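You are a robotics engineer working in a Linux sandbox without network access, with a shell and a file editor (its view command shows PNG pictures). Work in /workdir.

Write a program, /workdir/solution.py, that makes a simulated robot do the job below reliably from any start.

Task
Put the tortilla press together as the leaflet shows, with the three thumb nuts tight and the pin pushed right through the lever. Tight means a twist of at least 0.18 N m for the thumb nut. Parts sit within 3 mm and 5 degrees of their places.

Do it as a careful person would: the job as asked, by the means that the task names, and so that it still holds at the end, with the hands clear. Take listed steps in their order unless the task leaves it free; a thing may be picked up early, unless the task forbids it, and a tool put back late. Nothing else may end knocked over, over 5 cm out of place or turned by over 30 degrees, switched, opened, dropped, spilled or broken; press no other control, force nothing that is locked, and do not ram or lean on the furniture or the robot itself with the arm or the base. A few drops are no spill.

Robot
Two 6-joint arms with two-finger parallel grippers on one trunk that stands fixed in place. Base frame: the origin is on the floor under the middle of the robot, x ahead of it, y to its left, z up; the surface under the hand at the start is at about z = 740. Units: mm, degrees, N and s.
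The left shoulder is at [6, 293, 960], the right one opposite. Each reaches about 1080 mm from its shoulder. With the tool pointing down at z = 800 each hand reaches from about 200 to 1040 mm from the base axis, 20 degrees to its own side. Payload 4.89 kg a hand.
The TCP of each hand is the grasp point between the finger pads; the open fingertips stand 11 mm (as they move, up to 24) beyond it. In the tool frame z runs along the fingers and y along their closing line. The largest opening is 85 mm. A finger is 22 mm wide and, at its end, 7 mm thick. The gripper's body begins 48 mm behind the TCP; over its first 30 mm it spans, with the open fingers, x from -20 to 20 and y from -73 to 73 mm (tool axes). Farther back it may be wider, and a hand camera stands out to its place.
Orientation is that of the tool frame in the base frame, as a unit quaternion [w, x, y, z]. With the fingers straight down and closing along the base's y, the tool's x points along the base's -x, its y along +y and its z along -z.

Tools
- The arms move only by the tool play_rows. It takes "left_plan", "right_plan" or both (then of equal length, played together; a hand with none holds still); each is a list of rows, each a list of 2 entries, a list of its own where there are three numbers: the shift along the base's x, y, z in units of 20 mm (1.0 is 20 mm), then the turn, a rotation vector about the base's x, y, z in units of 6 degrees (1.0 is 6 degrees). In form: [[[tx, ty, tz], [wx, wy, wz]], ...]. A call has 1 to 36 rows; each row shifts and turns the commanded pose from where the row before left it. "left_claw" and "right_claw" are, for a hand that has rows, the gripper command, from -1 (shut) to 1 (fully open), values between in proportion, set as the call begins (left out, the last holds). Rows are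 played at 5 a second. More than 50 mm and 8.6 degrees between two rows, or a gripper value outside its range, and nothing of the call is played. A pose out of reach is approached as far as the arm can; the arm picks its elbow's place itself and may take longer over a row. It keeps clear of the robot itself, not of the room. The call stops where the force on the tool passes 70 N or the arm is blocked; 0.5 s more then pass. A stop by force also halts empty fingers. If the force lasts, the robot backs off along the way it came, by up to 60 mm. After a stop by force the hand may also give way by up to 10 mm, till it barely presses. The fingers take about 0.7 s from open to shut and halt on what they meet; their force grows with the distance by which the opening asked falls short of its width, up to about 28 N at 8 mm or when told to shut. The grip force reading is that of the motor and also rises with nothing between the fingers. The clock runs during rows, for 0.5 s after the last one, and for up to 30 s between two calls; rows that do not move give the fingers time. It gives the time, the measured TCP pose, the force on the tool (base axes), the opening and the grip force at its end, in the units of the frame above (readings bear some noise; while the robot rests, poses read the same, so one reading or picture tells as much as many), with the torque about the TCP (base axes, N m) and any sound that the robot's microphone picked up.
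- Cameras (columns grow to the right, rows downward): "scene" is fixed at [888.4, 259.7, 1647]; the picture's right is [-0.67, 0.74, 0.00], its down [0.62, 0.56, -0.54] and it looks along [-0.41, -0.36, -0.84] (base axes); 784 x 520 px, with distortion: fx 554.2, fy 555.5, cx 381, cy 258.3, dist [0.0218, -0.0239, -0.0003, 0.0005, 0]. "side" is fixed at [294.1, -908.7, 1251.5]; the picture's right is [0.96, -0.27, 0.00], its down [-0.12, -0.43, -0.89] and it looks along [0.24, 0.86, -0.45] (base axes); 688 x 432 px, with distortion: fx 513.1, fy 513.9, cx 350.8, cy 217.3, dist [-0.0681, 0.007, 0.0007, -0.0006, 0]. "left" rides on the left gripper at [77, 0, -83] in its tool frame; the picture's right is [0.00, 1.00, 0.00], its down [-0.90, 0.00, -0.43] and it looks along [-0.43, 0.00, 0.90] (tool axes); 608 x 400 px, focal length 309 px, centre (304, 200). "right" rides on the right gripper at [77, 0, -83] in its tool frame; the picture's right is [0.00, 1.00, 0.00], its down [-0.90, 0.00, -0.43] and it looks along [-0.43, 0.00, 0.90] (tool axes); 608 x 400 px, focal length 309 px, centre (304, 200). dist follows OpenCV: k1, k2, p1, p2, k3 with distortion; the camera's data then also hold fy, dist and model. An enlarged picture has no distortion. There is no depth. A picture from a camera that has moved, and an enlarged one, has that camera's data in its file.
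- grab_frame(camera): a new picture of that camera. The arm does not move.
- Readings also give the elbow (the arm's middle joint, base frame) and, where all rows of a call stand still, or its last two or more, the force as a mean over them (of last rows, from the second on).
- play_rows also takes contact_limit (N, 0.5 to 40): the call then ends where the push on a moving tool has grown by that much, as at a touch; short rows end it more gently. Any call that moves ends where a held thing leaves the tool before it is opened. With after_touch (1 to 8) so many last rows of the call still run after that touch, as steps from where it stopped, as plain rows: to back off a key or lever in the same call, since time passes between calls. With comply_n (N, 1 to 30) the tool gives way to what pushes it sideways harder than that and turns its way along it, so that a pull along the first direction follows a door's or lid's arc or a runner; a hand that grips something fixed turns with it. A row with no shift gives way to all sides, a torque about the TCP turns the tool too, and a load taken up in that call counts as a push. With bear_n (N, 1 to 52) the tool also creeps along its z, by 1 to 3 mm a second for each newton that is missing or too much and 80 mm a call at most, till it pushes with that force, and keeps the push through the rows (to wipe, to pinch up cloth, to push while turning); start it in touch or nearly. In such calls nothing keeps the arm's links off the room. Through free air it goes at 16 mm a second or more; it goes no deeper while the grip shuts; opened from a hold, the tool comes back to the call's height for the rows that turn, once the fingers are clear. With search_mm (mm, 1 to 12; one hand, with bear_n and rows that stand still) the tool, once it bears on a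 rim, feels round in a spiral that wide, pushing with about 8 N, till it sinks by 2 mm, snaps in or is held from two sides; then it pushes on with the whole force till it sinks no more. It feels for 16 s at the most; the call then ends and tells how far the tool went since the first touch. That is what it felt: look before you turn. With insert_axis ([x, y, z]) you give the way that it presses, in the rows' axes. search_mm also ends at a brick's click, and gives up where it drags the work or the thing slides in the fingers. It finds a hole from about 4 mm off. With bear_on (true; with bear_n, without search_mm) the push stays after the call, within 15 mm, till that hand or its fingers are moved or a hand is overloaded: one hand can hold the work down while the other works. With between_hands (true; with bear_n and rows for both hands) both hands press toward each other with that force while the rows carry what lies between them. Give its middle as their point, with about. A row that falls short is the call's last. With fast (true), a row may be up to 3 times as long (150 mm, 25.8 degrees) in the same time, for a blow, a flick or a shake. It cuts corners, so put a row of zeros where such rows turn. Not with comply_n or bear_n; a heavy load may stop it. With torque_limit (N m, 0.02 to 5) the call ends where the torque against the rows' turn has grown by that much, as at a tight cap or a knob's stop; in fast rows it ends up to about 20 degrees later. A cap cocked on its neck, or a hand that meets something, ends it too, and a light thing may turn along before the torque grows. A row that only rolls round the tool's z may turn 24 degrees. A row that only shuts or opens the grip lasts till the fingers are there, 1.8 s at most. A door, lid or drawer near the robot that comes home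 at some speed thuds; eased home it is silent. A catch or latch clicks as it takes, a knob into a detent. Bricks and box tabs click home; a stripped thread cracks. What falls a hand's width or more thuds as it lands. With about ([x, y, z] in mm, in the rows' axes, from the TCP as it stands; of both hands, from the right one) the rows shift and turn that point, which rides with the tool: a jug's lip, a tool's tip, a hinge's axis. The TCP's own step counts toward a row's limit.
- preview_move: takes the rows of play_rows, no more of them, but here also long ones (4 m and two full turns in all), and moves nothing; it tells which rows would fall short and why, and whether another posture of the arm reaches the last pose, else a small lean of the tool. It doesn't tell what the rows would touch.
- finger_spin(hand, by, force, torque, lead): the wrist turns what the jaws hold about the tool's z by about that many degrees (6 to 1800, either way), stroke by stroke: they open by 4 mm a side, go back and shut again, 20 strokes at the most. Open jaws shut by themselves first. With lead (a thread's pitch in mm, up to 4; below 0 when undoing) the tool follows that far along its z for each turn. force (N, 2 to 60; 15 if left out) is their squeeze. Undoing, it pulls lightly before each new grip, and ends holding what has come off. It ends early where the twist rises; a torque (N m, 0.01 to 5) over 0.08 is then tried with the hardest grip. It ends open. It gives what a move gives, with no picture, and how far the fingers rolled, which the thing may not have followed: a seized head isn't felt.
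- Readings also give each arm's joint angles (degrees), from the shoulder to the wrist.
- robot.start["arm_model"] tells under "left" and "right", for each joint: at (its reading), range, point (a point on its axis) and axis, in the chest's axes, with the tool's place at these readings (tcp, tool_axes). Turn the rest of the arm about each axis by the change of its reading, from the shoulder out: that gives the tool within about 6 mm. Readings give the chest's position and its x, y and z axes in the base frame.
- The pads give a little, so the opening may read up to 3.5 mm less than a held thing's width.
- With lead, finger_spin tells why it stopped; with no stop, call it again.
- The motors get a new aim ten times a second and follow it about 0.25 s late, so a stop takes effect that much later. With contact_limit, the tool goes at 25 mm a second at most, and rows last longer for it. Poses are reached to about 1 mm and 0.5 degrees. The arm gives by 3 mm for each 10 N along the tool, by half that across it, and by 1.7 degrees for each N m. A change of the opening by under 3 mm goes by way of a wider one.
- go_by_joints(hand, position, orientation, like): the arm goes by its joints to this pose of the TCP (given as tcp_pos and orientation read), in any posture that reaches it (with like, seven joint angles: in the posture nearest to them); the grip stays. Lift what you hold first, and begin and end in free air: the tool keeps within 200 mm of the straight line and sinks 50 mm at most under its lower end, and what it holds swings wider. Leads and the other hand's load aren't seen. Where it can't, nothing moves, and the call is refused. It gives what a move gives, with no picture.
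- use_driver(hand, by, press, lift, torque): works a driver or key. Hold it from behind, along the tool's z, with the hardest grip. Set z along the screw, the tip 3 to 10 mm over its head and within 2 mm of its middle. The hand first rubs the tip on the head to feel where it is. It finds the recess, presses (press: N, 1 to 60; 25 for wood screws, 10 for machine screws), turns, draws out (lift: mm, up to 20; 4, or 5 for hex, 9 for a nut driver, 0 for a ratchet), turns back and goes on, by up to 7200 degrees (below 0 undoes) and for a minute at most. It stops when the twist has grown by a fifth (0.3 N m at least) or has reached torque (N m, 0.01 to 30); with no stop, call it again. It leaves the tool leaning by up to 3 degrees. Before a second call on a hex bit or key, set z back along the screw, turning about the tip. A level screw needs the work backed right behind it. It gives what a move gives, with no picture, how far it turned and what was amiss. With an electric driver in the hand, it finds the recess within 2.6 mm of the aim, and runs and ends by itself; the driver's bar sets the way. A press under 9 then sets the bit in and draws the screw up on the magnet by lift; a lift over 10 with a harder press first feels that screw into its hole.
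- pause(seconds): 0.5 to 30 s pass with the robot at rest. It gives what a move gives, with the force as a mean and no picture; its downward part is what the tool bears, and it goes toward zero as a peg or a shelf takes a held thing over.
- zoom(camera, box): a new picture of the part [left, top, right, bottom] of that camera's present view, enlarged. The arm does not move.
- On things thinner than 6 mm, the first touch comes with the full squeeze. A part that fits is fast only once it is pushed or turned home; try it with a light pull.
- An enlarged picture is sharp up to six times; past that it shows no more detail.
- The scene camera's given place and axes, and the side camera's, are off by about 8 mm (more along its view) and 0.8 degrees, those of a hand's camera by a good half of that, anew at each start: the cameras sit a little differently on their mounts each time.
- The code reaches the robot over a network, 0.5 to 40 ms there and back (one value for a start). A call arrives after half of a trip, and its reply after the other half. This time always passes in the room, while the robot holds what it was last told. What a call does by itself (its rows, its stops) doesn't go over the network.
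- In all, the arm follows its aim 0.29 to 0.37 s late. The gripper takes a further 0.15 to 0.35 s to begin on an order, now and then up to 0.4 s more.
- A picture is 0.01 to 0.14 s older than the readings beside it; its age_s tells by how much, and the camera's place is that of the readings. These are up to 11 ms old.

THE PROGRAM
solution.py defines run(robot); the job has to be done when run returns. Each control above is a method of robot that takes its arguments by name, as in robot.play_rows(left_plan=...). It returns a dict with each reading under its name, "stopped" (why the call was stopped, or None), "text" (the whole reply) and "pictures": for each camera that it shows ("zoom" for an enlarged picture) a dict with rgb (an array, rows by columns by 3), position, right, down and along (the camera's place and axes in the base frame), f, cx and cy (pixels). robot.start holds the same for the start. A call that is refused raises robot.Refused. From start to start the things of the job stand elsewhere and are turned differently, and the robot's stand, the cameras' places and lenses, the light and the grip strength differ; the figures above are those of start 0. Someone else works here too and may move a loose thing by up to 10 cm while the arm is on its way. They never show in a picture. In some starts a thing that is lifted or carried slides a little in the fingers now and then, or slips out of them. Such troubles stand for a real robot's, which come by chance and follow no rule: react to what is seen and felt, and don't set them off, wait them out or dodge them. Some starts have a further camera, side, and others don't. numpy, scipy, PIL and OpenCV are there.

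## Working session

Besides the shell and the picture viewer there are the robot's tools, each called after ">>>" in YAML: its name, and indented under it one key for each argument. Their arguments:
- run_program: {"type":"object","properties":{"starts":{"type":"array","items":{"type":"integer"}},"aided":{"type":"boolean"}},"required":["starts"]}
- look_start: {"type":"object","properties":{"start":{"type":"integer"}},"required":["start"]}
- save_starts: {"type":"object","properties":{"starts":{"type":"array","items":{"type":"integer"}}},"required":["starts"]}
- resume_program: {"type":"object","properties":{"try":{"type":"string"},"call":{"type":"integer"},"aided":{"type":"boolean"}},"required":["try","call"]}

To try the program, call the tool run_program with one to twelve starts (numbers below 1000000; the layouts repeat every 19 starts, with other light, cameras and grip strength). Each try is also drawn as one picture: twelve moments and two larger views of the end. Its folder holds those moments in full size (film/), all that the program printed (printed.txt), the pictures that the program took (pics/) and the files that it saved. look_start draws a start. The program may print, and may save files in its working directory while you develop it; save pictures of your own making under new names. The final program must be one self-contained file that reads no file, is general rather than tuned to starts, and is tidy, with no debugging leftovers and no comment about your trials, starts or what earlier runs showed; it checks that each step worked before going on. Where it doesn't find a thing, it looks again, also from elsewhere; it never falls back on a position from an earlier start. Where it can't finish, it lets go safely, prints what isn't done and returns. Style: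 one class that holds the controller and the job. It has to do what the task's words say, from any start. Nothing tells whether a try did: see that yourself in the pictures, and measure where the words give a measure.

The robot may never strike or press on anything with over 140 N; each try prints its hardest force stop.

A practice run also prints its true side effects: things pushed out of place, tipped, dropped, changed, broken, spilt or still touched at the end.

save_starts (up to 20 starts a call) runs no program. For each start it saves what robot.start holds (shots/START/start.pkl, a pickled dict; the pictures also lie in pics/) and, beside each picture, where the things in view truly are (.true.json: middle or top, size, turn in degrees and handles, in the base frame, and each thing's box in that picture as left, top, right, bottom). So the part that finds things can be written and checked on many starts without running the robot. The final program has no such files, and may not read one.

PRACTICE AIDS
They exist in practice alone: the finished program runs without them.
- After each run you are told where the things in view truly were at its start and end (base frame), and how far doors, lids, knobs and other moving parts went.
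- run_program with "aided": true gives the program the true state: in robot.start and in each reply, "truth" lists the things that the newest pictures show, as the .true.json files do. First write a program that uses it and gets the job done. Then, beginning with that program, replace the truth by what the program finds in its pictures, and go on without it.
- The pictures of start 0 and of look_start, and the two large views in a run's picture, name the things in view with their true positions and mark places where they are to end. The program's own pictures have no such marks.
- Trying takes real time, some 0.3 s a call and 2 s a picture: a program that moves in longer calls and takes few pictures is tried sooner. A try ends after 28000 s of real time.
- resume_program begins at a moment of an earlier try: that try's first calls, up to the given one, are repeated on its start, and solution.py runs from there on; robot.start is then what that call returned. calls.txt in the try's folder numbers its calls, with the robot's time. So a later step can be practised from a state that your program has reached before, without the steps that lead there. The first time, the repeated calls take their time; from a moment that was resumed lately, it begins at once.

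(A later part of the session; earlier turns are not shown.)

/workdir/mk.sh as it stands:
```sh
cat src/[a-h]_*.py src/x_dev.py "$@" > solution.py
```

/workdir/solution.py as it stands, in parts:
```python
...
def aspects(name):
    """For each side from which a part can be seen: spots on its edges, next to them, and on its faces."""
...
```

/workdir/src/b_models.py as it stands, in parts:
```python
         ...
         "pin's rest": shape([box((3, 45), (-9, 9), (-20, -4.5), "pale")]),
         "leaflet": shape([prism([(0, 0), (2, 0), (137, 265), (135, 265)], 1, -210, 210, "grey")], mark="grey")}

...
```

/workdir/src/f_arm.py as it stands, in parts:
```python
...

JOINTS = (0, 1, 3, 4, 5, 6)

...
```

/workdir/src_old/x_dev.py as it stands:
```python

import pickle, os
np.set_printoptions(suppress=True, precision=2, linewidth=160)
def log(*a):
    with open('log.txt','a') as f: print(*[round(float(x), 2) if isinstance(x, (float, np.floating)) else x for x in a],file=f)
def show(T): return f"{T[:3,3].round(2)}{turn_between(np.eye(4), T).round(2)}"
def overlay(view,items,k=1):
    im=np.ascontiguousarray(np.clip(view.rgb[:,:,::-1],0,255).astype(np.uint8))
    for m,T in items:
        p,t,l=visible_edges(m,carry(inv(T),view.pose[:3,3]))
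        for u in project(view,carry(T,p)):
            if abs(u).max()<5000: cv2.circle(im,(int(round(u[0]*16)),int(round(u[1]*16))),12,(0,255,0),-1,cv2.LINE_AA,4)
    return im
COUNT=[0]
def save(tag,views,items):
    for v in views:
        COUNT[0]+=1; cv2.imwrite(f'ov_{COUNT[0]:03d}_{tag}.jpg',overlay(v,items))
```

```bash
        return abs(angles[5]) / 150 + 0.6 * max(0, 5 - clearance(points + 4 * Z, things, self.arm.table))

    # ------------------------------------------------------------ looking

    def picture(self, points=None):
        """A view from the working hand's camera, enlarged round these points if any are given."""
        arm, box = self.arm, None
        if points is not None:
            whole = SimpleNamespace(pose=self.tool() @ CAMERA @ arm.mount, f=arm.f, centre=arm.size / 2)
            pixels = np.clip(project(whole, points), 0, arm.size)
            share = max(((np.ptp(pixels, axis=0) + 30) / arm.size).max(), 0.2)
            if share < 0.85:
                corner = np.clip((pixels.min(0) + pixels.max(0) - share * arm.size) / 2, 0, arm.size * (1 - share))
                box = [int(v) for v in (*corner, *(corner + share * arm.size))]
        reply = self.robot.zoom(camera=arm.side, box=box) if box else self.robot.grab_frame(camera=arm.side)
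        view = make_view(reply["pictures"]["zoom" if box else arm.side], arm.mount)
        view.tool, view.cast = view.told @ inv(CAMERA), arm.cast
        view.blockers = [(hand_shape(min(round(self.gap()), OPEN)).in_view, view.tool)]
        arm.bias = twist_between(self.read_pose(), view.tool, np.zeros(3))
        return study(view)

    def look_from(self, poses, count, points=None):
        """Pictures from the first count of these poses that are within reach and clear."""
        views, heights, hand = [], self.skyline(), self.outline(OPEN)
        for pose in poses:
            pose = shift(0, 0, max(0, self.lift_needed(pose, hand, heights) + 1)) @ pose
            if len(views) < count and joints_for(self.arm.chain, pose) is not None:
                self.travel(pose, OPEN)
                views.append(self.picture(points))
        return views

    def look_at(self, target, distance, count=2, points=None):
        """Pictures of a place from several sides, which change after each trouble."""
        aside = (0, 30, -30)[self.troubles % 3]
        sides = ((-45, 28), (45, 28), (0, 12), (0, 42), (-90, 28), (90, 28), (-20, 50), (20, 50))
        return self.look_from([viewpoint(target, yaw + aside, pitch, distance) for yaw, pitch in sides], count, points)

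    def survey(self):
        """Pictures of the working hand's half of the table."""
        aside, table = (0, 25, -25)[self.troubles % 3], self.arm.table
        plan = [(520, 450, 14, 400), (780, 360, 42, 520), (520, 220, 14, 400), (780, 90, 42, 520), (520, -20, 14, 400)]
        return self.look_from([viewpoint(np.array([x, self.arm.sign * y, table]), aside, pitch, distance)
                               for x, y, pitch, distance in plan], len(plan))

    def places(self, name, without=(), near=None):
        """Points on which a thing may rest: all over the table, or near a point."""
        heights = relief(self.things(name, *without), self.arm.table)
        area = self.on_table if near is None else self.on_table & (np.linalg.norm(GRID - near[:2], axis=2) < 230)
        places = [np.insert(GRID[area], 2, self.arm.table + rise, axis=1) for rise in PARTS[name].perches]
        raised = area & (heights > self.arm.table + 12) & (name in LOOSE)
        return np.vstack([*places, np.column_stack([GRID[raised], heights[raised]])])

    def seek(self, name, views, without=(), near=None):
        """The poses in which the views may show a thing, best first."""
        without = (*without, "pin's rest")
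        places = self.places(name, without, near)
        if not (views and len(places)):
            return []
        found = [pair for pair in search(name, views, places, self.things(name, *without)) if pair[0] > 0.25]
        log('  seek', name, [(round(m, 2), carry(T, PARTS[name].middle).round().tolist(), round(lean(T[:3, 2]))) for m, T in found[:3]])  # dev
        return found

    def guesses(self, name, without=()):
        """Where a thing may be: where it was last, then what a look round there shows, then the whole table."""
        if name in self.poses:
            yield self.poses[name]
            last = np.r_[self.poses[name][:2, 3], self.arm.table + 15]
            for _, pose in self.seek(name, self.look_at(last, 360, 4), without, last)[:2]:
                yield pose
        views = self.survey()
        self.use(self.other_arm())
        for _, pose in self.seek(name, views + self.survey(), without)[:3]:
            yield pose

    def other_arm(self):
        return self.arms[self.arm is self.arms[0]]

    def arm_for(self, pose):
        """The arm on the side of the press where something lies; the working one for what is near the middle."""
        aside = pose[1, 3] - self.poses["base"][1, 3]
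        return self.arm if abs(aside) < 190 else self.arms[int(aside > 0)]

    def find(self, name):
        """Measures a part's pose from close by."""
        model, others = PARTS[name], self.things(name, "pin's rest")
        for guess in self.guesses(name):
            self.use(self.arm_for(guess))
            views = self.look_at(carry(guess, model.middle), 250, points=carry(guess, model.corners))
            tilt = 150 / model.size
            spreads = [3, 3, 3, tilt + 1, tilt + 1, 2 * tilt + 1]
            pose = refine(name, guess, views, spreads, others)
            fits = [pose, *(refine(name, pose @ twin, views, spreads, others) for twin in model.twins)]
            pose = max(fits, key=lambda other: support(model, other, views, others))
            log('  find', name, show(pose), [round(support(model, T, views, others), 2) for T in fits], 'merit', merit(name, pose, views, others), 'off', np.linalg.norm(carry(pose, model.middle) - carry(guess, model.middle)))  # dev
            save(name, views, [(model, pose)])  # dev
            if support(model, pose, views, others) > 0.5 and not crowded(model, pose[None], others)[0]:
                self.poses[name] = tidy(name, pose)
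                return
        raise RuntimeError(f"the {name} can't be found")

    def find_press(self, step):
        """Measures the base's pose, from over the step's seat; the plate, once on, tells where to look for it."""
        model, known = PARTS["base"], dict(self.poses)
        sign = "plate" if "plate" in self.done else "base"
        for guess in self.guesses(sign, tuple(self.riding)):
            guess = guess @ inv(known[sign]) @ known["base"]
            guess = shift(guess[:2, 3], self.arm.table) @ turn(Z, heading(guess[:3, 0]))
            self.poses.update({name: guess @ inv(known["base"]) @ known[name] for name in self.riding})
            views = self.look_at(carry(guess, (0.5 * step.seat[0, 3], 0, 30)), 280, points=carry(guess, model.corners))
            others = self.things("base", *BOARDS)
            pose = refine("base", guess, views, [4, 4, 0.01, 0.01, 0.01, 1.5], others)
            log('  press', show(pose), support(model, pose, views, others), 'moved', twist_between(known["base"], pose, np.zeros(3)))  # dev
            save('base', views[:1], [(model, pose)])  # dev
            if support(model, pose, views, others) > 0.42:
                self.poses.update({name: pose @ inv(known["base"]) @ known[name] for name in self.riding})
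                return
            self.poses.update(known)
        raise RuntimeError("the base can't be found")

    def calibrate(self):
        """Finds the base, and with it where the working hand's camera sits. Gives the views of the table."""
        model, table_views = PARTS["base"], self.survey()
        self.on_table = table_top(table_views, self.arm.table)
        for _, guess in self.seek("base", table_views)[:2]:
            middle = carry(guess, (0, 0, 30))
            sides = ((0, 15, 330), (80, 40, 300), (50, 10, 250), (0, 40, 260), (-50, 10, 250), (-80, 30, 300))
            views = self.look_from([viewpoint(middle, -self.arm.sign * yaw, pitch, distance)
                                    for yaw, pitch, distance in sides], len(sides), carry(guess, model.corners))
            for view in views:
                view.pose = view.told
            pose, mount = fit_mount(guess, views)
            log('  calibrated', self.arm.side, len(views), show(pose), show(mount), [round(support(model, pose, [v]), 2) for v in views])  # dev
            if len(views) > 3 and min(support(model, pose, [view]) for view in views) > 0.5:
                self.poses["base"], self.arm.mount, self.arm.table = pose, mount, pose[2, 3]
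                for view in table_views:
                    view.pose = view.told @ mount
                return table_views
        raise RuntimeError("the base can't be found")

    def take_stock(self, views):
        """Finds the leaflet, the boards and the parts in views of the whole table."""
        self.on_table = table_top(views, self.arm.table)
        x, y, _ = self.poses["base"][:3, 3]
        stands = np.array([shift(x + dx, y + dy, self.arm.table) @ turn(Z, yaw) for dx in range(110, 360, 8)
                           for dy in range(-180, 181, 12) for yaw in range(-18, 19, 3)])
        for value, pose in best_fits("leaflet", stands, views, ())[:1]:
            log('  leaflet', value, show(pose))  # dev
            self.poses["leaflet"] = pose
        boards = sorted(BOARDS, key=lambda name: -max((pair[0] for pair in self.seek(name, views)), default=0))
        for name in (*boards, *LOOSE):
            for _, pose in self.seek(name, views)[:1]:
                self.poses[name] = tidy(name, pose)
        if "pin" in self.poses and self.poses["pin"][2, 3] > self.arm.table + 22:
            self.poses["pin's rest"] = shift(self.poses["pin"][:3, 3]) @ turn(Z, heading(self.poses["pin"][:3, 0]))
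        save('stock', views, [(PARTS[n], T) for n, T in self.poses.items()])  # dev

    # ------------------------------------------------------------ planning

    def seat(self, step):
        """Where the step's part belongs. The lever and the pin follow the fork, which has play on its studs."""
        seat = self.poses["base"] @ step.seat
        if step.after_fork:
            seat[:2, 3] += twist_between(self.poses["base"] @ FORK_SEAT, self.poses["fork"], (0, 0, 64))[:2]
        return seat

    def way(self, step):
        return self.poses["base"][:3, :3] @ step.way

    def misses(self, step):
        """How far the part's probes are from their places, in the press's axes."""
        seat, pose = self.seat(step), self.poses[step.name]
        misses = min((carry(pose @ same, step.probes) - carry(seat, step.probes) for same in PARTS[step.name].same),
                     key=np.linalg.norm)
        return misses @ self.poses["base"][:3, :3]

    def placing(self, step, held, width):
        """The tool's best pose for putting a part that is held so on its seat; None if there is none."""
        goals = [self.seat(step) @ same @ inv(held) for same in PARTS[step.name].same]
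        things = self.things(step.name)
        return cheapest([(lean(-goal[:3, 2]) / 8, goal) for goal in goals if lean(-goal[:3, 2]) < 25],
                        lambda goal: self.awkwardness(goal, (width, width + 6), things))

    def choose_grasp(self, step):
        """The best grasp of the step's part: one with which it can be seated, or else at least be righted."""
        name, pose = step.name, self.poses[step.name]
        things, own = self.things(name), [(PARTS[name].solids, pose)]
        options = []
        for grasp in grasps(name):
            slant = lean(-pose[:3, :3] @ grasp.tool[:3, 2])
            if slant < 62:
                whim = self.chance.uniform(0, min(self.troubles, 3))
                options.append((grasp.dislike + slant / 10 + max(0, grasp.askew - MOST_LEAN) / 2 + whim, grasp))

        def extra(grasp):
            tool = pose @ grasp.tool
            cost = self.awkwardness(tool, (grasp.width, grasp.width + 12), things)
            if cost == np.inf or joints_for(self.arm.chain, tool @ shift(0, 0, -60)) is None:
                return np.inf
            if clearance(carry(tool, hand_shape(grasp.width + 12).outline), own, self.arm.table) < 1.2:
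                return np.inf
            return cost + 8 * (self.placing(step, inv(grasp.tool), grasp.width) is None)

        return cheapest(options, extra)

    def resting_place(self, step):
        """The tool's pose for setting the load down on a free spot, as nearly upright as the hand can turn it."""
        model, held, here = PARTS[self.load.name], self.load.held, self.tool()
        held = min((held @ same for same in model.same), key=lambda pose: pose[2, 2])
        heights, things = relief(self.things(), self.arm.table, 15), self.things()
        spots = [carry(self.poses[board], (x, y, 8)) for board in BOARDS if board in self.poses
                 for x in range(-100, 101, 40) for y in (-50, 0, 50)] + [self.load.came_from]
        gaps = (self.load.width, self.load.width + 10)
        points = np.vstack([carry(held, model.corners), *(hand_shape(gap).corners - 0.5 * Z for gap in gaps)])
        askew = lean(-held[:3, 2])
        axis = unit(np.cross(-Z, held[:3, 2]) + 1e-6 * Y)
        options = []
        for slant in {min(askew, most) for most in (MOST_LEAN + 5, MOST_LEAN - 5, 30, 0)}:
            upright = turn_onto(turn(axis, slant)[:3, :3] @ -Z, Z)
            low = min(carry(upright, points[:len(model.corners)])[:, 2].min() - 0.5,
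                      carry(upright, points[len(model.corners):])[:, 2].min() - 2.5)
            for spin, spot in itertools.product(turns(Z, 12), spots):
                tool = spin @ upright
                tool[:3, 3] = spot - np.r_[carry(tool @ held, model.middle)[:2], low]
                cost = (askew - slant) / 4 + np.linalg.norm(tool[:2, 3] - here[:2, 3]) / 100 + self.chance.uniform(0, 0.3)
                if self.load.name in ("plate", "block", "lever"):
                    cost += np.linalg.norm(turn_between(tool @ held, self.seat(step))) / 60
                options.append((cost, (tool, spot[2])))

        def extra(option):
            tool, floor = option
            if heights[cell(carry(tool @ held, model.outline))].max() > floor + 3:
                return np.inf
            return self.awkwardness(tool, gaps, things)

        return (cheapest(options, extra) or (None,))[0]

    # ------------------------------------------------------------ handling

    def reach_for(self, name, goal, gap):
        """Brings the open fingers round a part, after a last look that it is still there."""
        model, pose = PARTS[name], self.poses[name]
        self.travel(goal @ shift(0, 0, -45), gap)
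        view, others = self.picture(carry(pose, model.corners)), self.things(name, "pin's rest")
        seen = fit(model, pose, [view], (2.5, 2, 1.5, 1), stiffness([1, 1, 1, 1, 1, 1]), others)
        log('  before', name, support(model, seen, [view], others), twist_between(pose, seen, model.middle))  # dev
        save('before ' + name, [view], [(model, seen)])  # dev
        if support(model, seen, [view], others) < 0.33 or np.linalg.norm(twist_between(pose, seen, model.middle)[:3]) > 4:
            raise RuntimeError(f"the {name} is no longer where it was")
        self.settle(goal @ shift(0, 0, -45), way=goal[:3, 2], within=1.5)
        if not self.feel(goal, 6):
            raise RuntimeError(f"the fingers met something by the {name}")
        self.settle(goal, within=1.0)

    def pick(self, step, grasp):
        name = step.name
        goal = self.poses[name] @ grasp.tool
        log('  grasp', name, 'slant', lean(-goal[:3, 2]), 'askew', grasp.askew, 'dislike', grasp.dislike, 'yaw', heading(-goal[:3, 0]))  # dev
        self.reach_for(name, goal, grasp.width + 12)
        off = twist_between(np.eye(4), inv(self.tool()) @ goal, np.zeros(3)) * [1, 0, 1, 0, 1, 0]
        self.play([STILL] * 3, 0)
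        if not self.grips(grasp.width):
            raise RuntimeError(f"the fingers didn't close on the {name} as they should")
        under = carry(self.poses[name], PARTS[name].corners)
        self.load = SimpleNamespace(name=name, width=grasp.width, held=nudge(inv(grasp.tool), off, np.zeros(3)),
                                    came_from=np.r_[under[:, :2].mean(0), under[:, 2].min()])
        self.riding.discard(name)

    def check_grip(self):
        """Measures whether the load has slid in the fingers."""
        name, model = self.load.name, PARTS[self.load.name]
        views = [self.picture(carry(self.tool() @ self.load.held, model.corners))]
        guess, axes = views[0].tool @ self.load.held, views[0].tool[:3, :3]
        firm = fit(model, guess, views, (2, 1.5, 1, 1), stiffness([0.3, 0.3, 0.2, 0.2, 0.3, 0.3], axes))
        slid = refine(name, guess, views, [4, 0.4, 4, 0.4, 6, 0.6], axes=axes)
        pose = slid if merit(name, slid, views) > merit(name, firm, views) + 0.04 else firm
        log('  grip', name, 'SLID' if pose is slid else 'firm', merit(name, firm, views), merit(name, slid, views), support(model, pose, views), twist_between(self.load.held, inv(views[0].tool) @ firm, model.middle), twist_between(self.load.held, inv(views[0].tool) @ slid, model.middle))  # dev
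        save('held ' + name, views, [(model, pose)])  # dev
        if support(model, pose, views) < 0.35:
            raise RuntimeError(f"the {name} sits badly in the fingers")
        self.load.held = inv(views[0].tool) @ pose

    def check_press(self):
        """Makes sure, from where the hand is, that the press still stands where it was measured."""
        view = self.picture()
        view.blockers.append((PARTS[self.load.name].solids, view.tool @ self.load.held))
        hits = count = 0
        for name in self.riding:
            model, others = PARTS[name], self.things(name, *BOARDS)
            pose = fit(model, self.poses[name], [view], (2, 1.5, 1), stiffness([0.6, 0.6, 0.6, 0.2, 0.2, 0.2]), others)
            match = match_edges(model, pose, view, 2.0, others)
            if match:
                hits += len(match.miss) * support(model, pose, [view], others)
                count += len(match.miss)
        log('  check press', hits / max(count, 1), count)  # dev
        save('hover', [view], [(PARTS[n], self.poses[n]) for n in self.riding])  # dev
        if count > 30 and hits < 0.3 * count:
            raise RuntimeError("the press is no longer where it was")

    def let_go(self):
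        """Opens the fingers a little and draws them back."""
        load, self.load = self.load, None
        self.poses[load.name] = self.tool() @ load.held
        self.play([STILL] * 3, load.width + 7)
        self.move(self.tool() @ shift(0, 0, -40), mm=10)

    def set_down(self, step):
        goal = self.resting_place(step)
        if goal is None:
            raise RuntimeError(f"there is no free spot for the {self.load.name}")
        log('  set down', self.load.name, show(goal @ self.load.held), 'slant', lean(-goal[:3, 2]))  # dev
        self.travel(shift(0, 0, 14) @ goal)
        self.feel(goal, 5, mm=3)
        name = self.load.name
        self.let_go()
        self.poses[name] = tidy(name, self.poses[name])

    def seat_goal(self, step):
        goal = self.placing(step, self.load.held, self.load.width)
        if goal is None:
            raise RuntimeError(f"the {step.name} can't be seated as it is held")
        return goal

    def hover(self, step):
        """Carries the load to just off its seat, and lines it up."""
        back = -self.way(step) * step.hover
        self.travel(shift(1.15 * back) @ self.seat_goal(step))
        self.check_press()
        self.check_grip()
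        goal = shift(back) @ self.seat_goal(step)
        if np.abs(twist_between(self.tool(), goal, np.zeros(3))[3:]).max() > 20:
            self.travel(goal)
        elif not self.feel(goal):
            raise RuntimeError(f"the {step.name} met something off its seat")
        self.settle(goal, carry(self.load.held, step.lead), self.way(step))

    def lacking(self, step):
        """How far the load has still to go to its seat."""
        return (carry(self.seat(step), step.lead) - carry(self.tool() @ self.load.held, step.lead)) @ self.way(step)

    def push_home(self, step):
        """Takes the load along its way to the seat; where it catches, gives way to the side, then feels round."""
        way = self.way(step)
        for remedy in ({"comply_n": 2}, {"search_mm": 3}, {"comply_n": 2}, None):
            self.feel(shift(way * (self.lacking(step) + 3)) @ self.tool(), 5, mm=2)
            log('  pushed', step.name, 'lacking', self.lacking(step), self.reading[self.arm.side + "_contact_force"], self.reading[self.arm.side + "_torque"])  # dev
            if self.lacking(step) < 2.2:
                return
            if remedy:
                self.play([STILL] * 8, bear_n=5, insert_axis=way.tolist(), **remedy)
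                log('  remedy', remedy, 'lacking', self.lacking(step), self.reading[self.arm.side + "_contact_force"], note(self.reading))  # dev
        self.feel(shift(way * (self.lacking(step) - step.hover)) @ self.tool(), 25)
        raise RuntimeError(f"the {step.name} doesn't go home")

    def tighten(self, step):
        """Screws a nut down stroke by stroke, and gives it the last twist with the hardest grip."""
        name, seat = step.name, self.seat(step)
        height = np.clip(self.poses[name][2, 3] - seat[2, 3], -THREAD, 2)

        def grip_pose(yaw, height):
            return shift(seat[:3, 3] + (height + tip_reach(27) + 0.3) * Z) @ turn(Z, yaw) @ DOWN

        things = self.things(name)
        cost = {yaw: self.awkwardness(grip_pose(yaw, -THREAD + 1), (27, 42), things) for yaw in range(-180, 180, 10)}
        sweeps = {first: max(cost[wrap(first - back)] for back in range(0, STROKE + 1, 10)) for first in cost}
        first = min(sweeps, key=sweeps.get)
        if sweeps[first] == np.inf:
            raise RuntimeError(f"there is no room to turn the {name}")
        log('  tighten', name, 'yaw', first, sweeps[first], 'height', height)  # dev
        self.reach_for(name, grip_pose(first, height), 38)
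        for stroke in range(45):
            stiff = self.play([STILL] + [[[0, 0, 0], [0, 0, -STROKE / 42]]] * 7, 0, torque_limit=0.1)
            if not self.grips(27):
                raise RuntimeError(f"the fingers lost the {name}")
            height = max(height - STROKE / 360, -THREAD)
            self.play([STILL] + rows_along([self.tool(), grip_pose(first, height)], degrees=20) + [STILL] * 2, 36)
            if stiff:
                self.reading = self.robot.finger_spin(hand=self.arm.side, by=50, lead=1.0, torque=TWIST, force=60)
                log('  spin', stroke, note(self.reading))  # dev
                if "torque asked for" in (self.reading["stopped"] or ""):
                    self.tight.add(name)
                    break
                self.move(grip_pose(first, height), gap=36)
        self.move(self.tool() @ shift(0, 0, -40), mm=10)

    # ------------------------------------------------------------ the job

    def work(self, step):
        """One round of a step. Tells whether the step is found to be done."""
        name = step.name
        if name in self.poses and name not in self.riding:
            self.use(self.arms[int(self.poses[name][1, 3] > self.poses["base"][1, 3])] if not self.troubles
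                     else self.arm_for(self.poses[name]))
        self.find_press(step)
        arm = self.arm
        self.find(name)
        if self.arm is not arm:
            self.find_press(step)
        misses = self.misses(step)
        along = misses @ step.way
        across = np.linalg.norm(misses - np.outer(along, step.way), axis=1).max()
        log('  misses', name, 'along', along, 'across', across, misses.round(1).tolist() if across < 10 else '')  # dev
        if name in NUTS and across < 2.5 and -4 < along.mean() < THREAD + 3:
            self.riding.add(name)
            if name in self.tight and along.mean() > THREAD - 2.5:
                return True
            self.tight.discard(name)
            self.tighten(step)
            return False
        if np.linalg.norm(misses * [1, 1, 0.75], axis=1).max() < step.within:
            self.riding.add(name)
            return True
        grasp = self.choose_grasp(step)
        if grasp is None:
            self.use(self.other_arm())
            raise RuntimeError(f"the {name} can't be gripped where it lies")
        self.pick(step, grasp)
        if not (name == "pin" and across < 5 and along.mean() > -step.hover):
            if not self.feel(shift(0, 0, 20) @ self.tool(), 20):
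                self.let_go()
                raise RuntimeError(f"the {name} doesn't come free")
            self.check_grip()
            if self.placing(step, self.load.held, grasp.width) is None:
                self.set_down(step)
                return False
            self.hover(step)
        self.push_home(step)
        self.let_go()
        self.riding.add(name)
        return False

    def attempt(self, action, *arguments):
        """The action's result, or None if it met trouble."""
        try:
            return action(*arguments)
        except (RuntimeError, self.robot.Refused) as trouble:
            print("Trouble:", trouble)
            log('TROUBLE', trouble)  # dev
            self.troubles += 1

    def empty_hand(self, step):
        """After trouble: sets down what is held, and draws the hand back."""
        if self.load:
            self.attempt(self.set_down, step)
        if self.load:
            self.feel(shift(0, 0, -200) @ self.tool(), 5)
            self.let_go()
        elif self.tool()[2, 3] < self.arm.table + TALLEST + 30:
            self.play([STILL] * 3, max(self.gap(), 30) + 6)
            self.feel(self.tool() @ shift(0, 0, -40), 25)

    def prepare(self):
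        views = []
        for arm in self.arms:
            self.use(arm)
            views += self.calibrate()
        self.take_stock(views)
        return True

    def assemble(self, first=0):
        index, rounds = first, [0] * len(STEPS)
        while index < len(STEPS) and rounds[index] < ROUNDS:
            step = STEPS[index]
            rounds[index] += 1
            log('ROUND', step.name, rounds[index], self.arm.side); checkpoint(self, index)  # dev
            outcome = self.attempt(self.work, step)
            if outcome:
                self.done.add(step.name)
                index, self.troubles = index + 1, 0
            elif outcome is None:
                self.attempt(self.empty_hand, step)

    def run(self):
        if any(self.attempt(self.prepare) for _ in range(3)):
            self.troubles = 0
            self.assemble()
        self.attempt(self.park)
        left = [step.name for step in STEPS if step.name not in self.done]
        print("Not done: " + ", ".join(left) + "." if left else "The press is together.")
E
cat > src/x_dev.py <<'E'

import pickle, os, time, traceback
np.set_printoptions(suppress=True, precision=2, linewidth=200)
CALLS=[0]; T0=time.process_time()
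def log(*a):
    with open('log.txt','a') as f: print(f'[{CALLS[0]}]',*[round(float(x), 2) if isinstance(x, (float, np.floating)) else x for x in a],file=f)
def show(T): return f"{T[:3,3].round(1)}{turn_between(np.eye(4), T).round(1)}"
def note(r): return [l[:160] for l in r['text'].split('\n') if l and not l.startswith(('left','right','chest','clock'))]
def overlay(view,items,k=1):
    im=np.ascontiguousarray(np.clip(view.rgb[:,:,::-1],0,255).astype(np.uint8))
    for m,T in items:
        p,t,l=visible_edges(m,carry(inv(T),view.pose[:3,3]))
        for u in project(view,carry(T,p)):
            if abs(u).max()<5000: cv2.circle(im,(int(round(u[0]*16)),int(round(u[1]*16))),12,(0,255,0),-1,cv2.LINE_AA,4)
    return im
COUNT=[0]
def save(tag,views,items):
    for v in views:
        COUNT[0]+=1; cv2.imwrite(f'ov_{COUNT[0]:03d}_c{CALLS[0]}_{tag.replace(" ","_")}.jpg',overlay(v,items))
def checkpoint(s,index):
    d={k:v for k,v in vars(s).items() if k not in('robot','reading')}; d['index']=index
    pickle.dump(d,open(f'state_{CALLS[0]}.pkl','wb'))
class Counted:
    def __init__(s,r): s.r=r; s.start=r.start; s.Refused=r.Refused
    def __getattr__(s,n):
        def f(**k):
            r=getattr(s.r,n)(**k); CALLS[0]+=1; return r
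        return f
def restore(robot,run,call):
    s=PressBuilder.__new__(PressBuilder); s.robot=Counted(robot); s.reading=robot.start; CALLS[0]=call
    vars(s).update(pickle.load(open(f'/workdir/runs/{run}/state_{call}.pkl','rb')))
    return s
E
cat > main_dev.py <<'E'
def run(robot):
    try: PressBuilder(Counted(robot)).run()
    except Exception: log('CRASH',traceback.format_exc()); raise
    log('END cpu',time.process_time()-T0)
E
sh mk.sh main_dev.py; python3 -c "
import solution as S,time
t=time.time()
for n in S.LOOSE: print(n,len(S.grasps(n)),round(time.time()-t,1))
"; python3 - <<'E'
import pickle
d=pickle.load(open('/workdir/shots/2/start.pkl','rb')); print(d.keys(), d['pictures'].keys(), d['pictures']['left']['rgb'].shape)
E
sed -i "s/\[a-f\]_/[a-g]_/" dv.py
python3 - <<'E'
import sys; sys.path.insert(0,'/workdir')
from dv import *
for k in range(0,19,2):
    d=pickle.load(open(f'/workdir/shots/{k}/start.pkl','rb'))
    print(k,[grey_cast(d['pictures'][h]['rgb']) for h in ('left','right')], [grey_cast(loadpic('013',0,h)['rgb']) for h in ()])
E
```

```text
plate 96 0.0
lever 1152 0.0
fork 384 0.0
block 384 0.0
first nut 2304 0.1
second nut 2304 0.1
third nut 2304 0.1
pin 3456 0.1
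dict_keys(['stopped', 'text', 'clock', 'left_tcp_pos', 'left_orientation', 'left_contact_force', 'left_torque', 'left_finger_gap', 'left_gripper_force', 'left_joint angles', 'left_elbow', 'right_tcp_pos', 'right_orientation', 'right_contact_force', 'right_torque', 'right_finger_gap', 'right_gripper_force', 'right_joint angles', 'right_elbow', 'chest position', 'chest axes', 'pictures', 'arm_model']) dict_keys(['scene', 'right', 'left', 'side']) (400, 608, 3)
0 [array([1.07, 1.  , 0.93]), array([1.04, 1.  , 0.96])] []
2 [array([1.03, 1.  , 0.95]), array([1.05, 1.  , 0.93])] []
4 [array([1.1 , 1.  , 0.88]), array([1.08, 1.  , 0.89])] []
6 [array([1.06, 1.  , 0.98]), array([1.09, 1.  , 0.96])] []
8 [array([1.07, 1.  , 0.92]), array([1.1, 1. , 0.9])] []
10 [array([1.15, 1.  , 0.94]), array([1.05, 1.  , 0.96])] []
12 [array([1.04, 1.  , 0.96]), array([1.11, 1.  , 0.93])] []
14 [array([1.05, 1.  , 0.91]), array([1.04, 1.  , 0.95])] []
16 [array([1.08, 1.  , 0.92]), array([1.03, 1.  , 0.94])] []
18 [array([1.11, 1.  , 0.9 ]), array([1.07, 1.  , 0.91])] []
```

>>> run_program:
  starts: [40]

```text
start 40: the program crashed; ended at 0 s after 0 calls; force stops 0; side effects: none; picture: runs/021_start40/film.png
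truly, at the start (base frame, mm): tortilla press base middle [493.0, 16.0, 773.0], turned -91.0 degrees; pressing plate middle [447.0, 252.0, 774.0], turned -88.0 degrees; hinge block middle [609.0, 258.0, 754.0], turned -88.0 degrees; lever fork middle [616.0, -195.0, 788.0], turned -90.0 degrees; press lever middle [548.0, -396.0, 751.0], turned -100.0 degrees; lever pin middle [540.0, -183.0, 766.0], turned -180.0 degrees; thumb nut middle [494.0, -115.0, 756.0], turned 7.0 degrees; thumb nut middle [424.0, -234.0, 756.0], turned -106.0 degrees; thumb nut middle [358.0, -204.0, 756.0], turned -85.0 degrees; notched parts board middle [501.0, -220.0, 753.0], turned -90.0 degrees; plain parts board middle [494.0, 254.0, 744.0], turned -88.0 degrees; press leaflet middle [817.0, -36.0, 873.0], turned -99.0 degrees
truly, at the end (base frame, mm): tortilla press base middle [493.0, 16.0, 773.0], turned -91.0 degrees; pressing plate middle [447.0, 252.0, 774.0], turned -88.0 degrees; hinge block middle [609.0, 258.0, 754.0], turned -88.0 degrees; lever fork middle [616.0, -195.0, 788.0], turned -90.0 degrees; press lever middle [548.0, -396.0, 751.0], turned -100.0 degrees; lever pin middle [540.0, -183.0, 766.0], turned -180.0 degrees; thumb nut middle [494.0, -115.0, 756.0], turned 7.0 degrees; thumb nut middle [424.0, -234.0, 756.0], turned -106.0 degrees; thumb nut middle [358.0, -204.0, 756.0], turned -85.0 degrees; notched parts board middle [501.0, -220.0, 753.0], turned -90.0 degrees; plain parts board middle [494.0, 254.0, 744.0], turned -88.0 degrees; press leaflet middle [817.0, -36.0, 873.0], turned -99.0 degrees
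Traceback (most recent call last):
  File "solution.py", line 1508, in run
    try: PressBuilder(Counted(robot)).run()
         ~~~~~~~~~~~~~~~~~~~~~~~~~~~~~~~~^^
  File "solution.py", line 1469, in run
    if any(self.attempt(self.prepare) for _ in range(3)):
       ~~~^^^^^^^^^^^^^^^^^^^^^^^^^^^^^^^^^^^^^^^^^^^^^^
  File "solution.py", line 1469, in <genexpr>
    if any(self.attempt(self.prepare) for _ in range(3)):
           ~~~~~~~~~~~~^^^^^^^^^^^^^^
  File "solution.py", line 1430, in attempt
    return action(*arguments)
  File "solution.py", line 1450, in prepare
    self.use(arm)
    ~~~~~~~~^^^^^
  File "solution.py", line 962, in use
    self.park()
    ~~~~~~~~~^^
  File "solution.py", line 958, in park
    self.travel(shift(470, 490 * self.arm.sign, self.arm.table + 310) @ DOWN, OPEN)
    ~~~~~~~~~~~^^^^^^^^^^^^^^^^^^^^^^^^^^^^^^^^^^^^^^^^^^^^^^^^^^^^^^^^^^^^^^^^^^^^
  File "solution.py", line 942, in travel
    self.move(*path[1:], gap=gap)
    ~~~~~~~~~^^^^^^^^^^^^^^^^^^^^
  File "solution.py", line 917, in move
    if self.play(rows_along([self.tool(), *poses], mm) + [STILL] * 2, gap):
                                                          ^^^^^
NameError: name 'STILL' is not defined
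```

```bash
cd /workdir; sed -i 's/^JOINTS = (0, 1, 3, 4, 5, 6)/JOINTS = (0, 1, 3, 4, 5, 6)\nSTILL = [[0, 0, 0], [0, 0, 0]]/' src/f_arm.py; sh mk.sh main_dev.py; python3 -m pyflakes solution.py 2>&1 | head; wc -l solution.py
```

```text
python3.13: No module named pyflakes
1511 solution.py
```

>>> run_program:
  starts: [40]

```text
start 40: the program crashed; ended at 67 s after 46 calls; force stops 0; side effects: none; picture: runs/022_start40/film.png
truly, at the start (base frame, mm): tortilla press base middle [493.0, 16.0, 773.0], turned -91.0 degrees; pressing plate middle [447.0, 252.0, 774.0], turned -88.0 degrees; hinge block middle [609.0, 258.0, 754.0], turned -88.0 degrees; lever fork middle [616.0, -195.0, 788.0], turned -90.0 degrees; press lever middle [548.0, -396.0, 751.0], turned -100.0 degrees; lever pin middle [540.0, -183.0, 766.0], turned -180.0 degrees; thumb nut middle [494.0, -115.0, 756.0], turned 7.0 degrees; thumb nut middle [424.0, -234.0, 756.0], turned -106.0 degrees; thumb nut middle [358.0, -204.0, 756.0], turned -85.0 degrees; notched parts board middle [501.0, -220.0, 753.0], turned -90.0 degrees; plain parts board middle [494.0, 254.0, 744.0], turned -88.0 degrees; press leaflet middle [817.0, -36.0, 873.0], turned -99.0 degrees
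truly, at the end (base frame, mm): tortilla press base middle [493.0, 16.0, 773.0], turned -91.0 degrees; pressing plate middle [447.0, 252.0, 774.0], turned -88.0 degrees; hinge block middle [609.0, 258.0, 754.0], turned -88.0 degrees; lever fork middle [616.0, -195.0, 788.0], turned -90.0 degrees; press lever middle [548.0, -396.0, 751.0], turned -100.0 degrees; lever pin middle [540.0, -183.0, 766.0], turned -180.0 degrees; thumb nut middle [494.0, -115.0, 756.0], turned 7.0 degrees; thumb nut middle [424.0, -234.0, 756.0], turned -106.0 degrees; thumb nut middle [358.0, -204.0, 756.0], turned -85.0 degrees; notched parts board middle [501.0, -220.0, 753.0], turned -90.0 degrees; press leaflet middle [817.0, -36.0, 873.0], turned -99.0 degrees; plain parts board middle [494.0, 254.0, 744.0], turned -88.0 degrees
Traceback (most recent call last):
  File "solution.py", line 1509, in run
    try: PressBuilder(Counted(robot)).run()
         ~~~~~~~~~~~~~~~~~~~~~~~~~~~~~~~~^^
  File "solution.py", line 1470, in run
    if any(self.attempt(self.prepare) for _ in range(3)):
       ~~~^^^^^^^^^^^^^^^^^^^^^^^^^^^^^^^^^^^^^^^^^^^^^^
  File "solution.py", line 1470, in <genexpr>
    if any(self.attempt(self.prepare) for _ in range(3)):
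           ~~~~~~~~~~~~^^^^^^^^^^^^^^
  File "solution.py", line 1431, in attempt
    return action(*arguments)
  File "solution.py", line 1453, in prepare
    self.take_stock(views)
    ~~~~~~~~~~~~~~~^^^^^^^
  File "solution.py", line 1143, in take_stock
    for value, pose in best_fits("leaflet", stands, views, ())[:1]:
                       ~~~~~~~~~^^^^^^^^^^^^^^^^^^^^^^^^^^^^^^
  File "solution.py", line 620, in best_fits
    for pose in climb(name, poses, views, spreads, (50, 20, 10, 6, 5))])
                ~~~~~^^^^^^^^^^^^^^^^^^^^^^^^^^^^^^^^^^^^^^^^^^^^^^^^^
  File "solution.py", line 558, in climb
    poses = best_of(model, poses, likeness(name, poses, views, slack), counts[0], 2.5 * slack)
                                  ~~~~~~~~^^^^^^^^^^^^^^^^^^^^^^^^^^^
  File "solution.py", line 507, in likeness
    return np.concatenate([likeness(name, poses[k:k + 1000], views, slack) for k in range(0, len(poses), 1000)])
                           ~~~~~~~~^^^^^^^^^^^^^^^^^^^^^^^^^^^^^^^^^^^^^^^
  File "solution.py", line 508, in likeness
    spots, wanted, _ = aspects(name)
                       ~~~~~~~^^^^^^
  File "solution.py", line 479, in aspects
    order = np.concatenate([chance.permutation(np.flatnonzero(np.equal(paints, p)))[:120] for p in set(paints)])
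ValueError: need at least one array to concatenate
```

```bash
cd /workdir; grep -v settled runs/022*/log.txt | cut -c1-230 | head -150
```

```text
[11]   seek base [(0.57, [493.0, 25.0, 773.0], 0)]
[23]   calibrated right 6 [493.9  17.1 740.4][-0.  -0.  -1.8] [-2.3  1.4  1.1][ 0.1 -0.4  0.2] [np.float64(0.87), np.float64(0.83), np.float64(0.87), np.float64(0.73), np.float64(0.86), np.float64(0.82)]
[34]   seek base [(0.68, [494.0, 10.0, 773.0], 0)]
[46]   calibrated left 6 [493.2  15.7 741.6][ 0.  -0.  -1.4] [ 1.8 -0.  -4.1][ 0.1  0.7 -0.1] [np.float64(0.89), np.float64(0.83), np.float64(0.91), np.float64(0.88), np.float64(0.89), np.float64(0.86)]
[46] CRASH Traceback (most recent call last):
  File "solution.py", line 1509, in run
    try: PressBuilder(Counted(robot)).run()
         ~~~~~~~~~~~~~~~~~~~~~~~~~~~~~~~~^^
  File "solution.py", line 1470, in run
    if any(self.attempt(self.prepare) for _ in range(3)):
       ~~~^^^^^^^^^^^^^^^^^^^^^^^^^^^^^^^^^^^^^^^^^^^^^^
  File "solution.py", line 1470, in <genexpr>
    if any(self.attempt(self.prepare) for _ in range(3)):
           ~~~~~~~~~~~~^^^^^^^^^^^^^^
  File "solution.py", line 1431, in attempt
    return action(*arguments)
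  File "solution.py", line 1453, in prepare
    self.take_stock(views)
    ~~~~~~~~~~~~~~~^^^^^^^
  File "solution.py", line 1143, in take_stock
    for value, pose in best_fits("leaflet", stands, views, ())[:1]:
                       ~~~~~~~~~^^^^^^^^^^^^^^^^^^^^^^^^^^^^^^
  File "solution.py", line 620, in best_fits
    for pose in climb(name, poses, views, spreads, (50, 20, 10, 6, 5))])
                ~~~~~^^^^^^^^^^^^^^^^^^^^^^^^^^^^^^^^^^^^^^^^^^^^^^^^^
  File "solution.py", line 558, in climb
    poses = best_of(model, poses, likeness(name, poses, views, slack), counts[0], 2.5 * slack)
                                  ~~~~~~~~^^^^^^^^^^^^^^^^^^^^^^^^^^^
  File "solution.py", line 507, in likeness
    return np.concatenate([likeness(name, poses[k:k + 1000], views, slack) for k in range(0, len(poses), 1000)])
                           ~~~~~~~~^^^^^^^^^^^^^^^^^^^^^^^^^^^^^^^^^^^^^^^
  File "solution.py", line 508, in likeness
    spots, wanted, _ = aspects(name)
                       ~~~~~~~^^^^^^
  File "solution.py", line 479, in aspects
    order = np.concatenate([chance.permutation(np.flatnonzero(np.equal(paints, p)))[:120] for p in set(paints)])
ValueError: need at least one array to concatenate
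```

```bash
cd /workdir; sed -i 's/prism(\[(0, 0), (2, 0), (137, 265), (135, 265)\]/prism([(0, 0), (40, 0), (136, 265), (135, 265)]/' src/b_models.py; sed -i "s/traceback.format_exc()); raise/traceback.format_exc()[-900:])/" main_dev.py; sh mk.sh main_dev.py; python3 -c "
import solution as S
print(S.aspects('leaflet')[2].shape)"
```

```text
(120, 3)
```

>>> run_program:
  starts: [40]

```text
start 40: the program ran to its end; ended at 1045 s after 530 calls; force stops 0; side effects: none; picture: runs/023_start40/film.png
truly, at the start (base frame, mm): tortilla press base middle [493.0, 16.0, 773.0], turned -91.0 degrees; pressing plate middle [447.0, 252.0, 774.0], turned -88.0 degrees; hinge block middle [609.0, 258.0, 754.0], turned -88.0 degrees; lever fork middle [616.0, -195.0, 788.0], turned -90.0 degrees; press lever middle [548.0, -396.0, 751.0], turned -100.0 degrees; lever pin middle [540.0, -183.0, 766.0], turned -180.0 degrees; thumb nut middle [494.0, -115.0, 756.0], turned 7.0 degrees; thumb nut middle [424.0, -234.0, 756.0], turned -106.0 degrees; thumb nut middle [358.0, -204.0, 756.0], turned -85.0 degrees; notched parts board middle [501.0, -220.0, 753.0], turned -90.0 degrees; plain parts board middle [494.0, 254.0, 744.0], turned -88.0 degrees; press leaflet middle [817.0, -36.0, 873.0], turned -99.0 degrees
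truly, at the end (base frame, mm): tortilla press base middle [493.0, 16.0, 773.0], turned -91.0 degrees; pressing plate middle [500.0, 14.0, 791.0], turned -91.0 degrees; hinge block middle [597.0, 13.0, 787.0], turned -91.0 degrees; lever fork middle [616.0, -195.0, 788.0], turned -90.0 degrees; press lever middle [548.0, -396.0, 751.0], turned -100.0 degrees; lever pin middle [540.0, -183.0, 766.0], turned -180.0 degrees; thumb nut middle [607.0, 14.0, 801.0], turned -24.0 degrees; thumb nut middle [424.0, -234.0, 756.0], turned -106.0 degrees; thumb nut middle [358.0, -204.0, 756.0], turned -85.0 degrees; plain parts board middle [494.0, 254.0, 744.0], turned -88.0 degrees; notched parts board middle [501.0, -220.0, 753.0], turned -90.0 degrees
Trouble: the first nut can't be found
Trouble: the first nut can't be found
Trouble: the first nut can't be found
Trouble: the first nut can't be found
Trouble: the first nut can't be found
Trouble: the first nut can't be found
Trouble: the first nut can't be found
Trouble: the first nut can't be found
Not done: first nut, fork, second nut, third nut, lever, pin.
```

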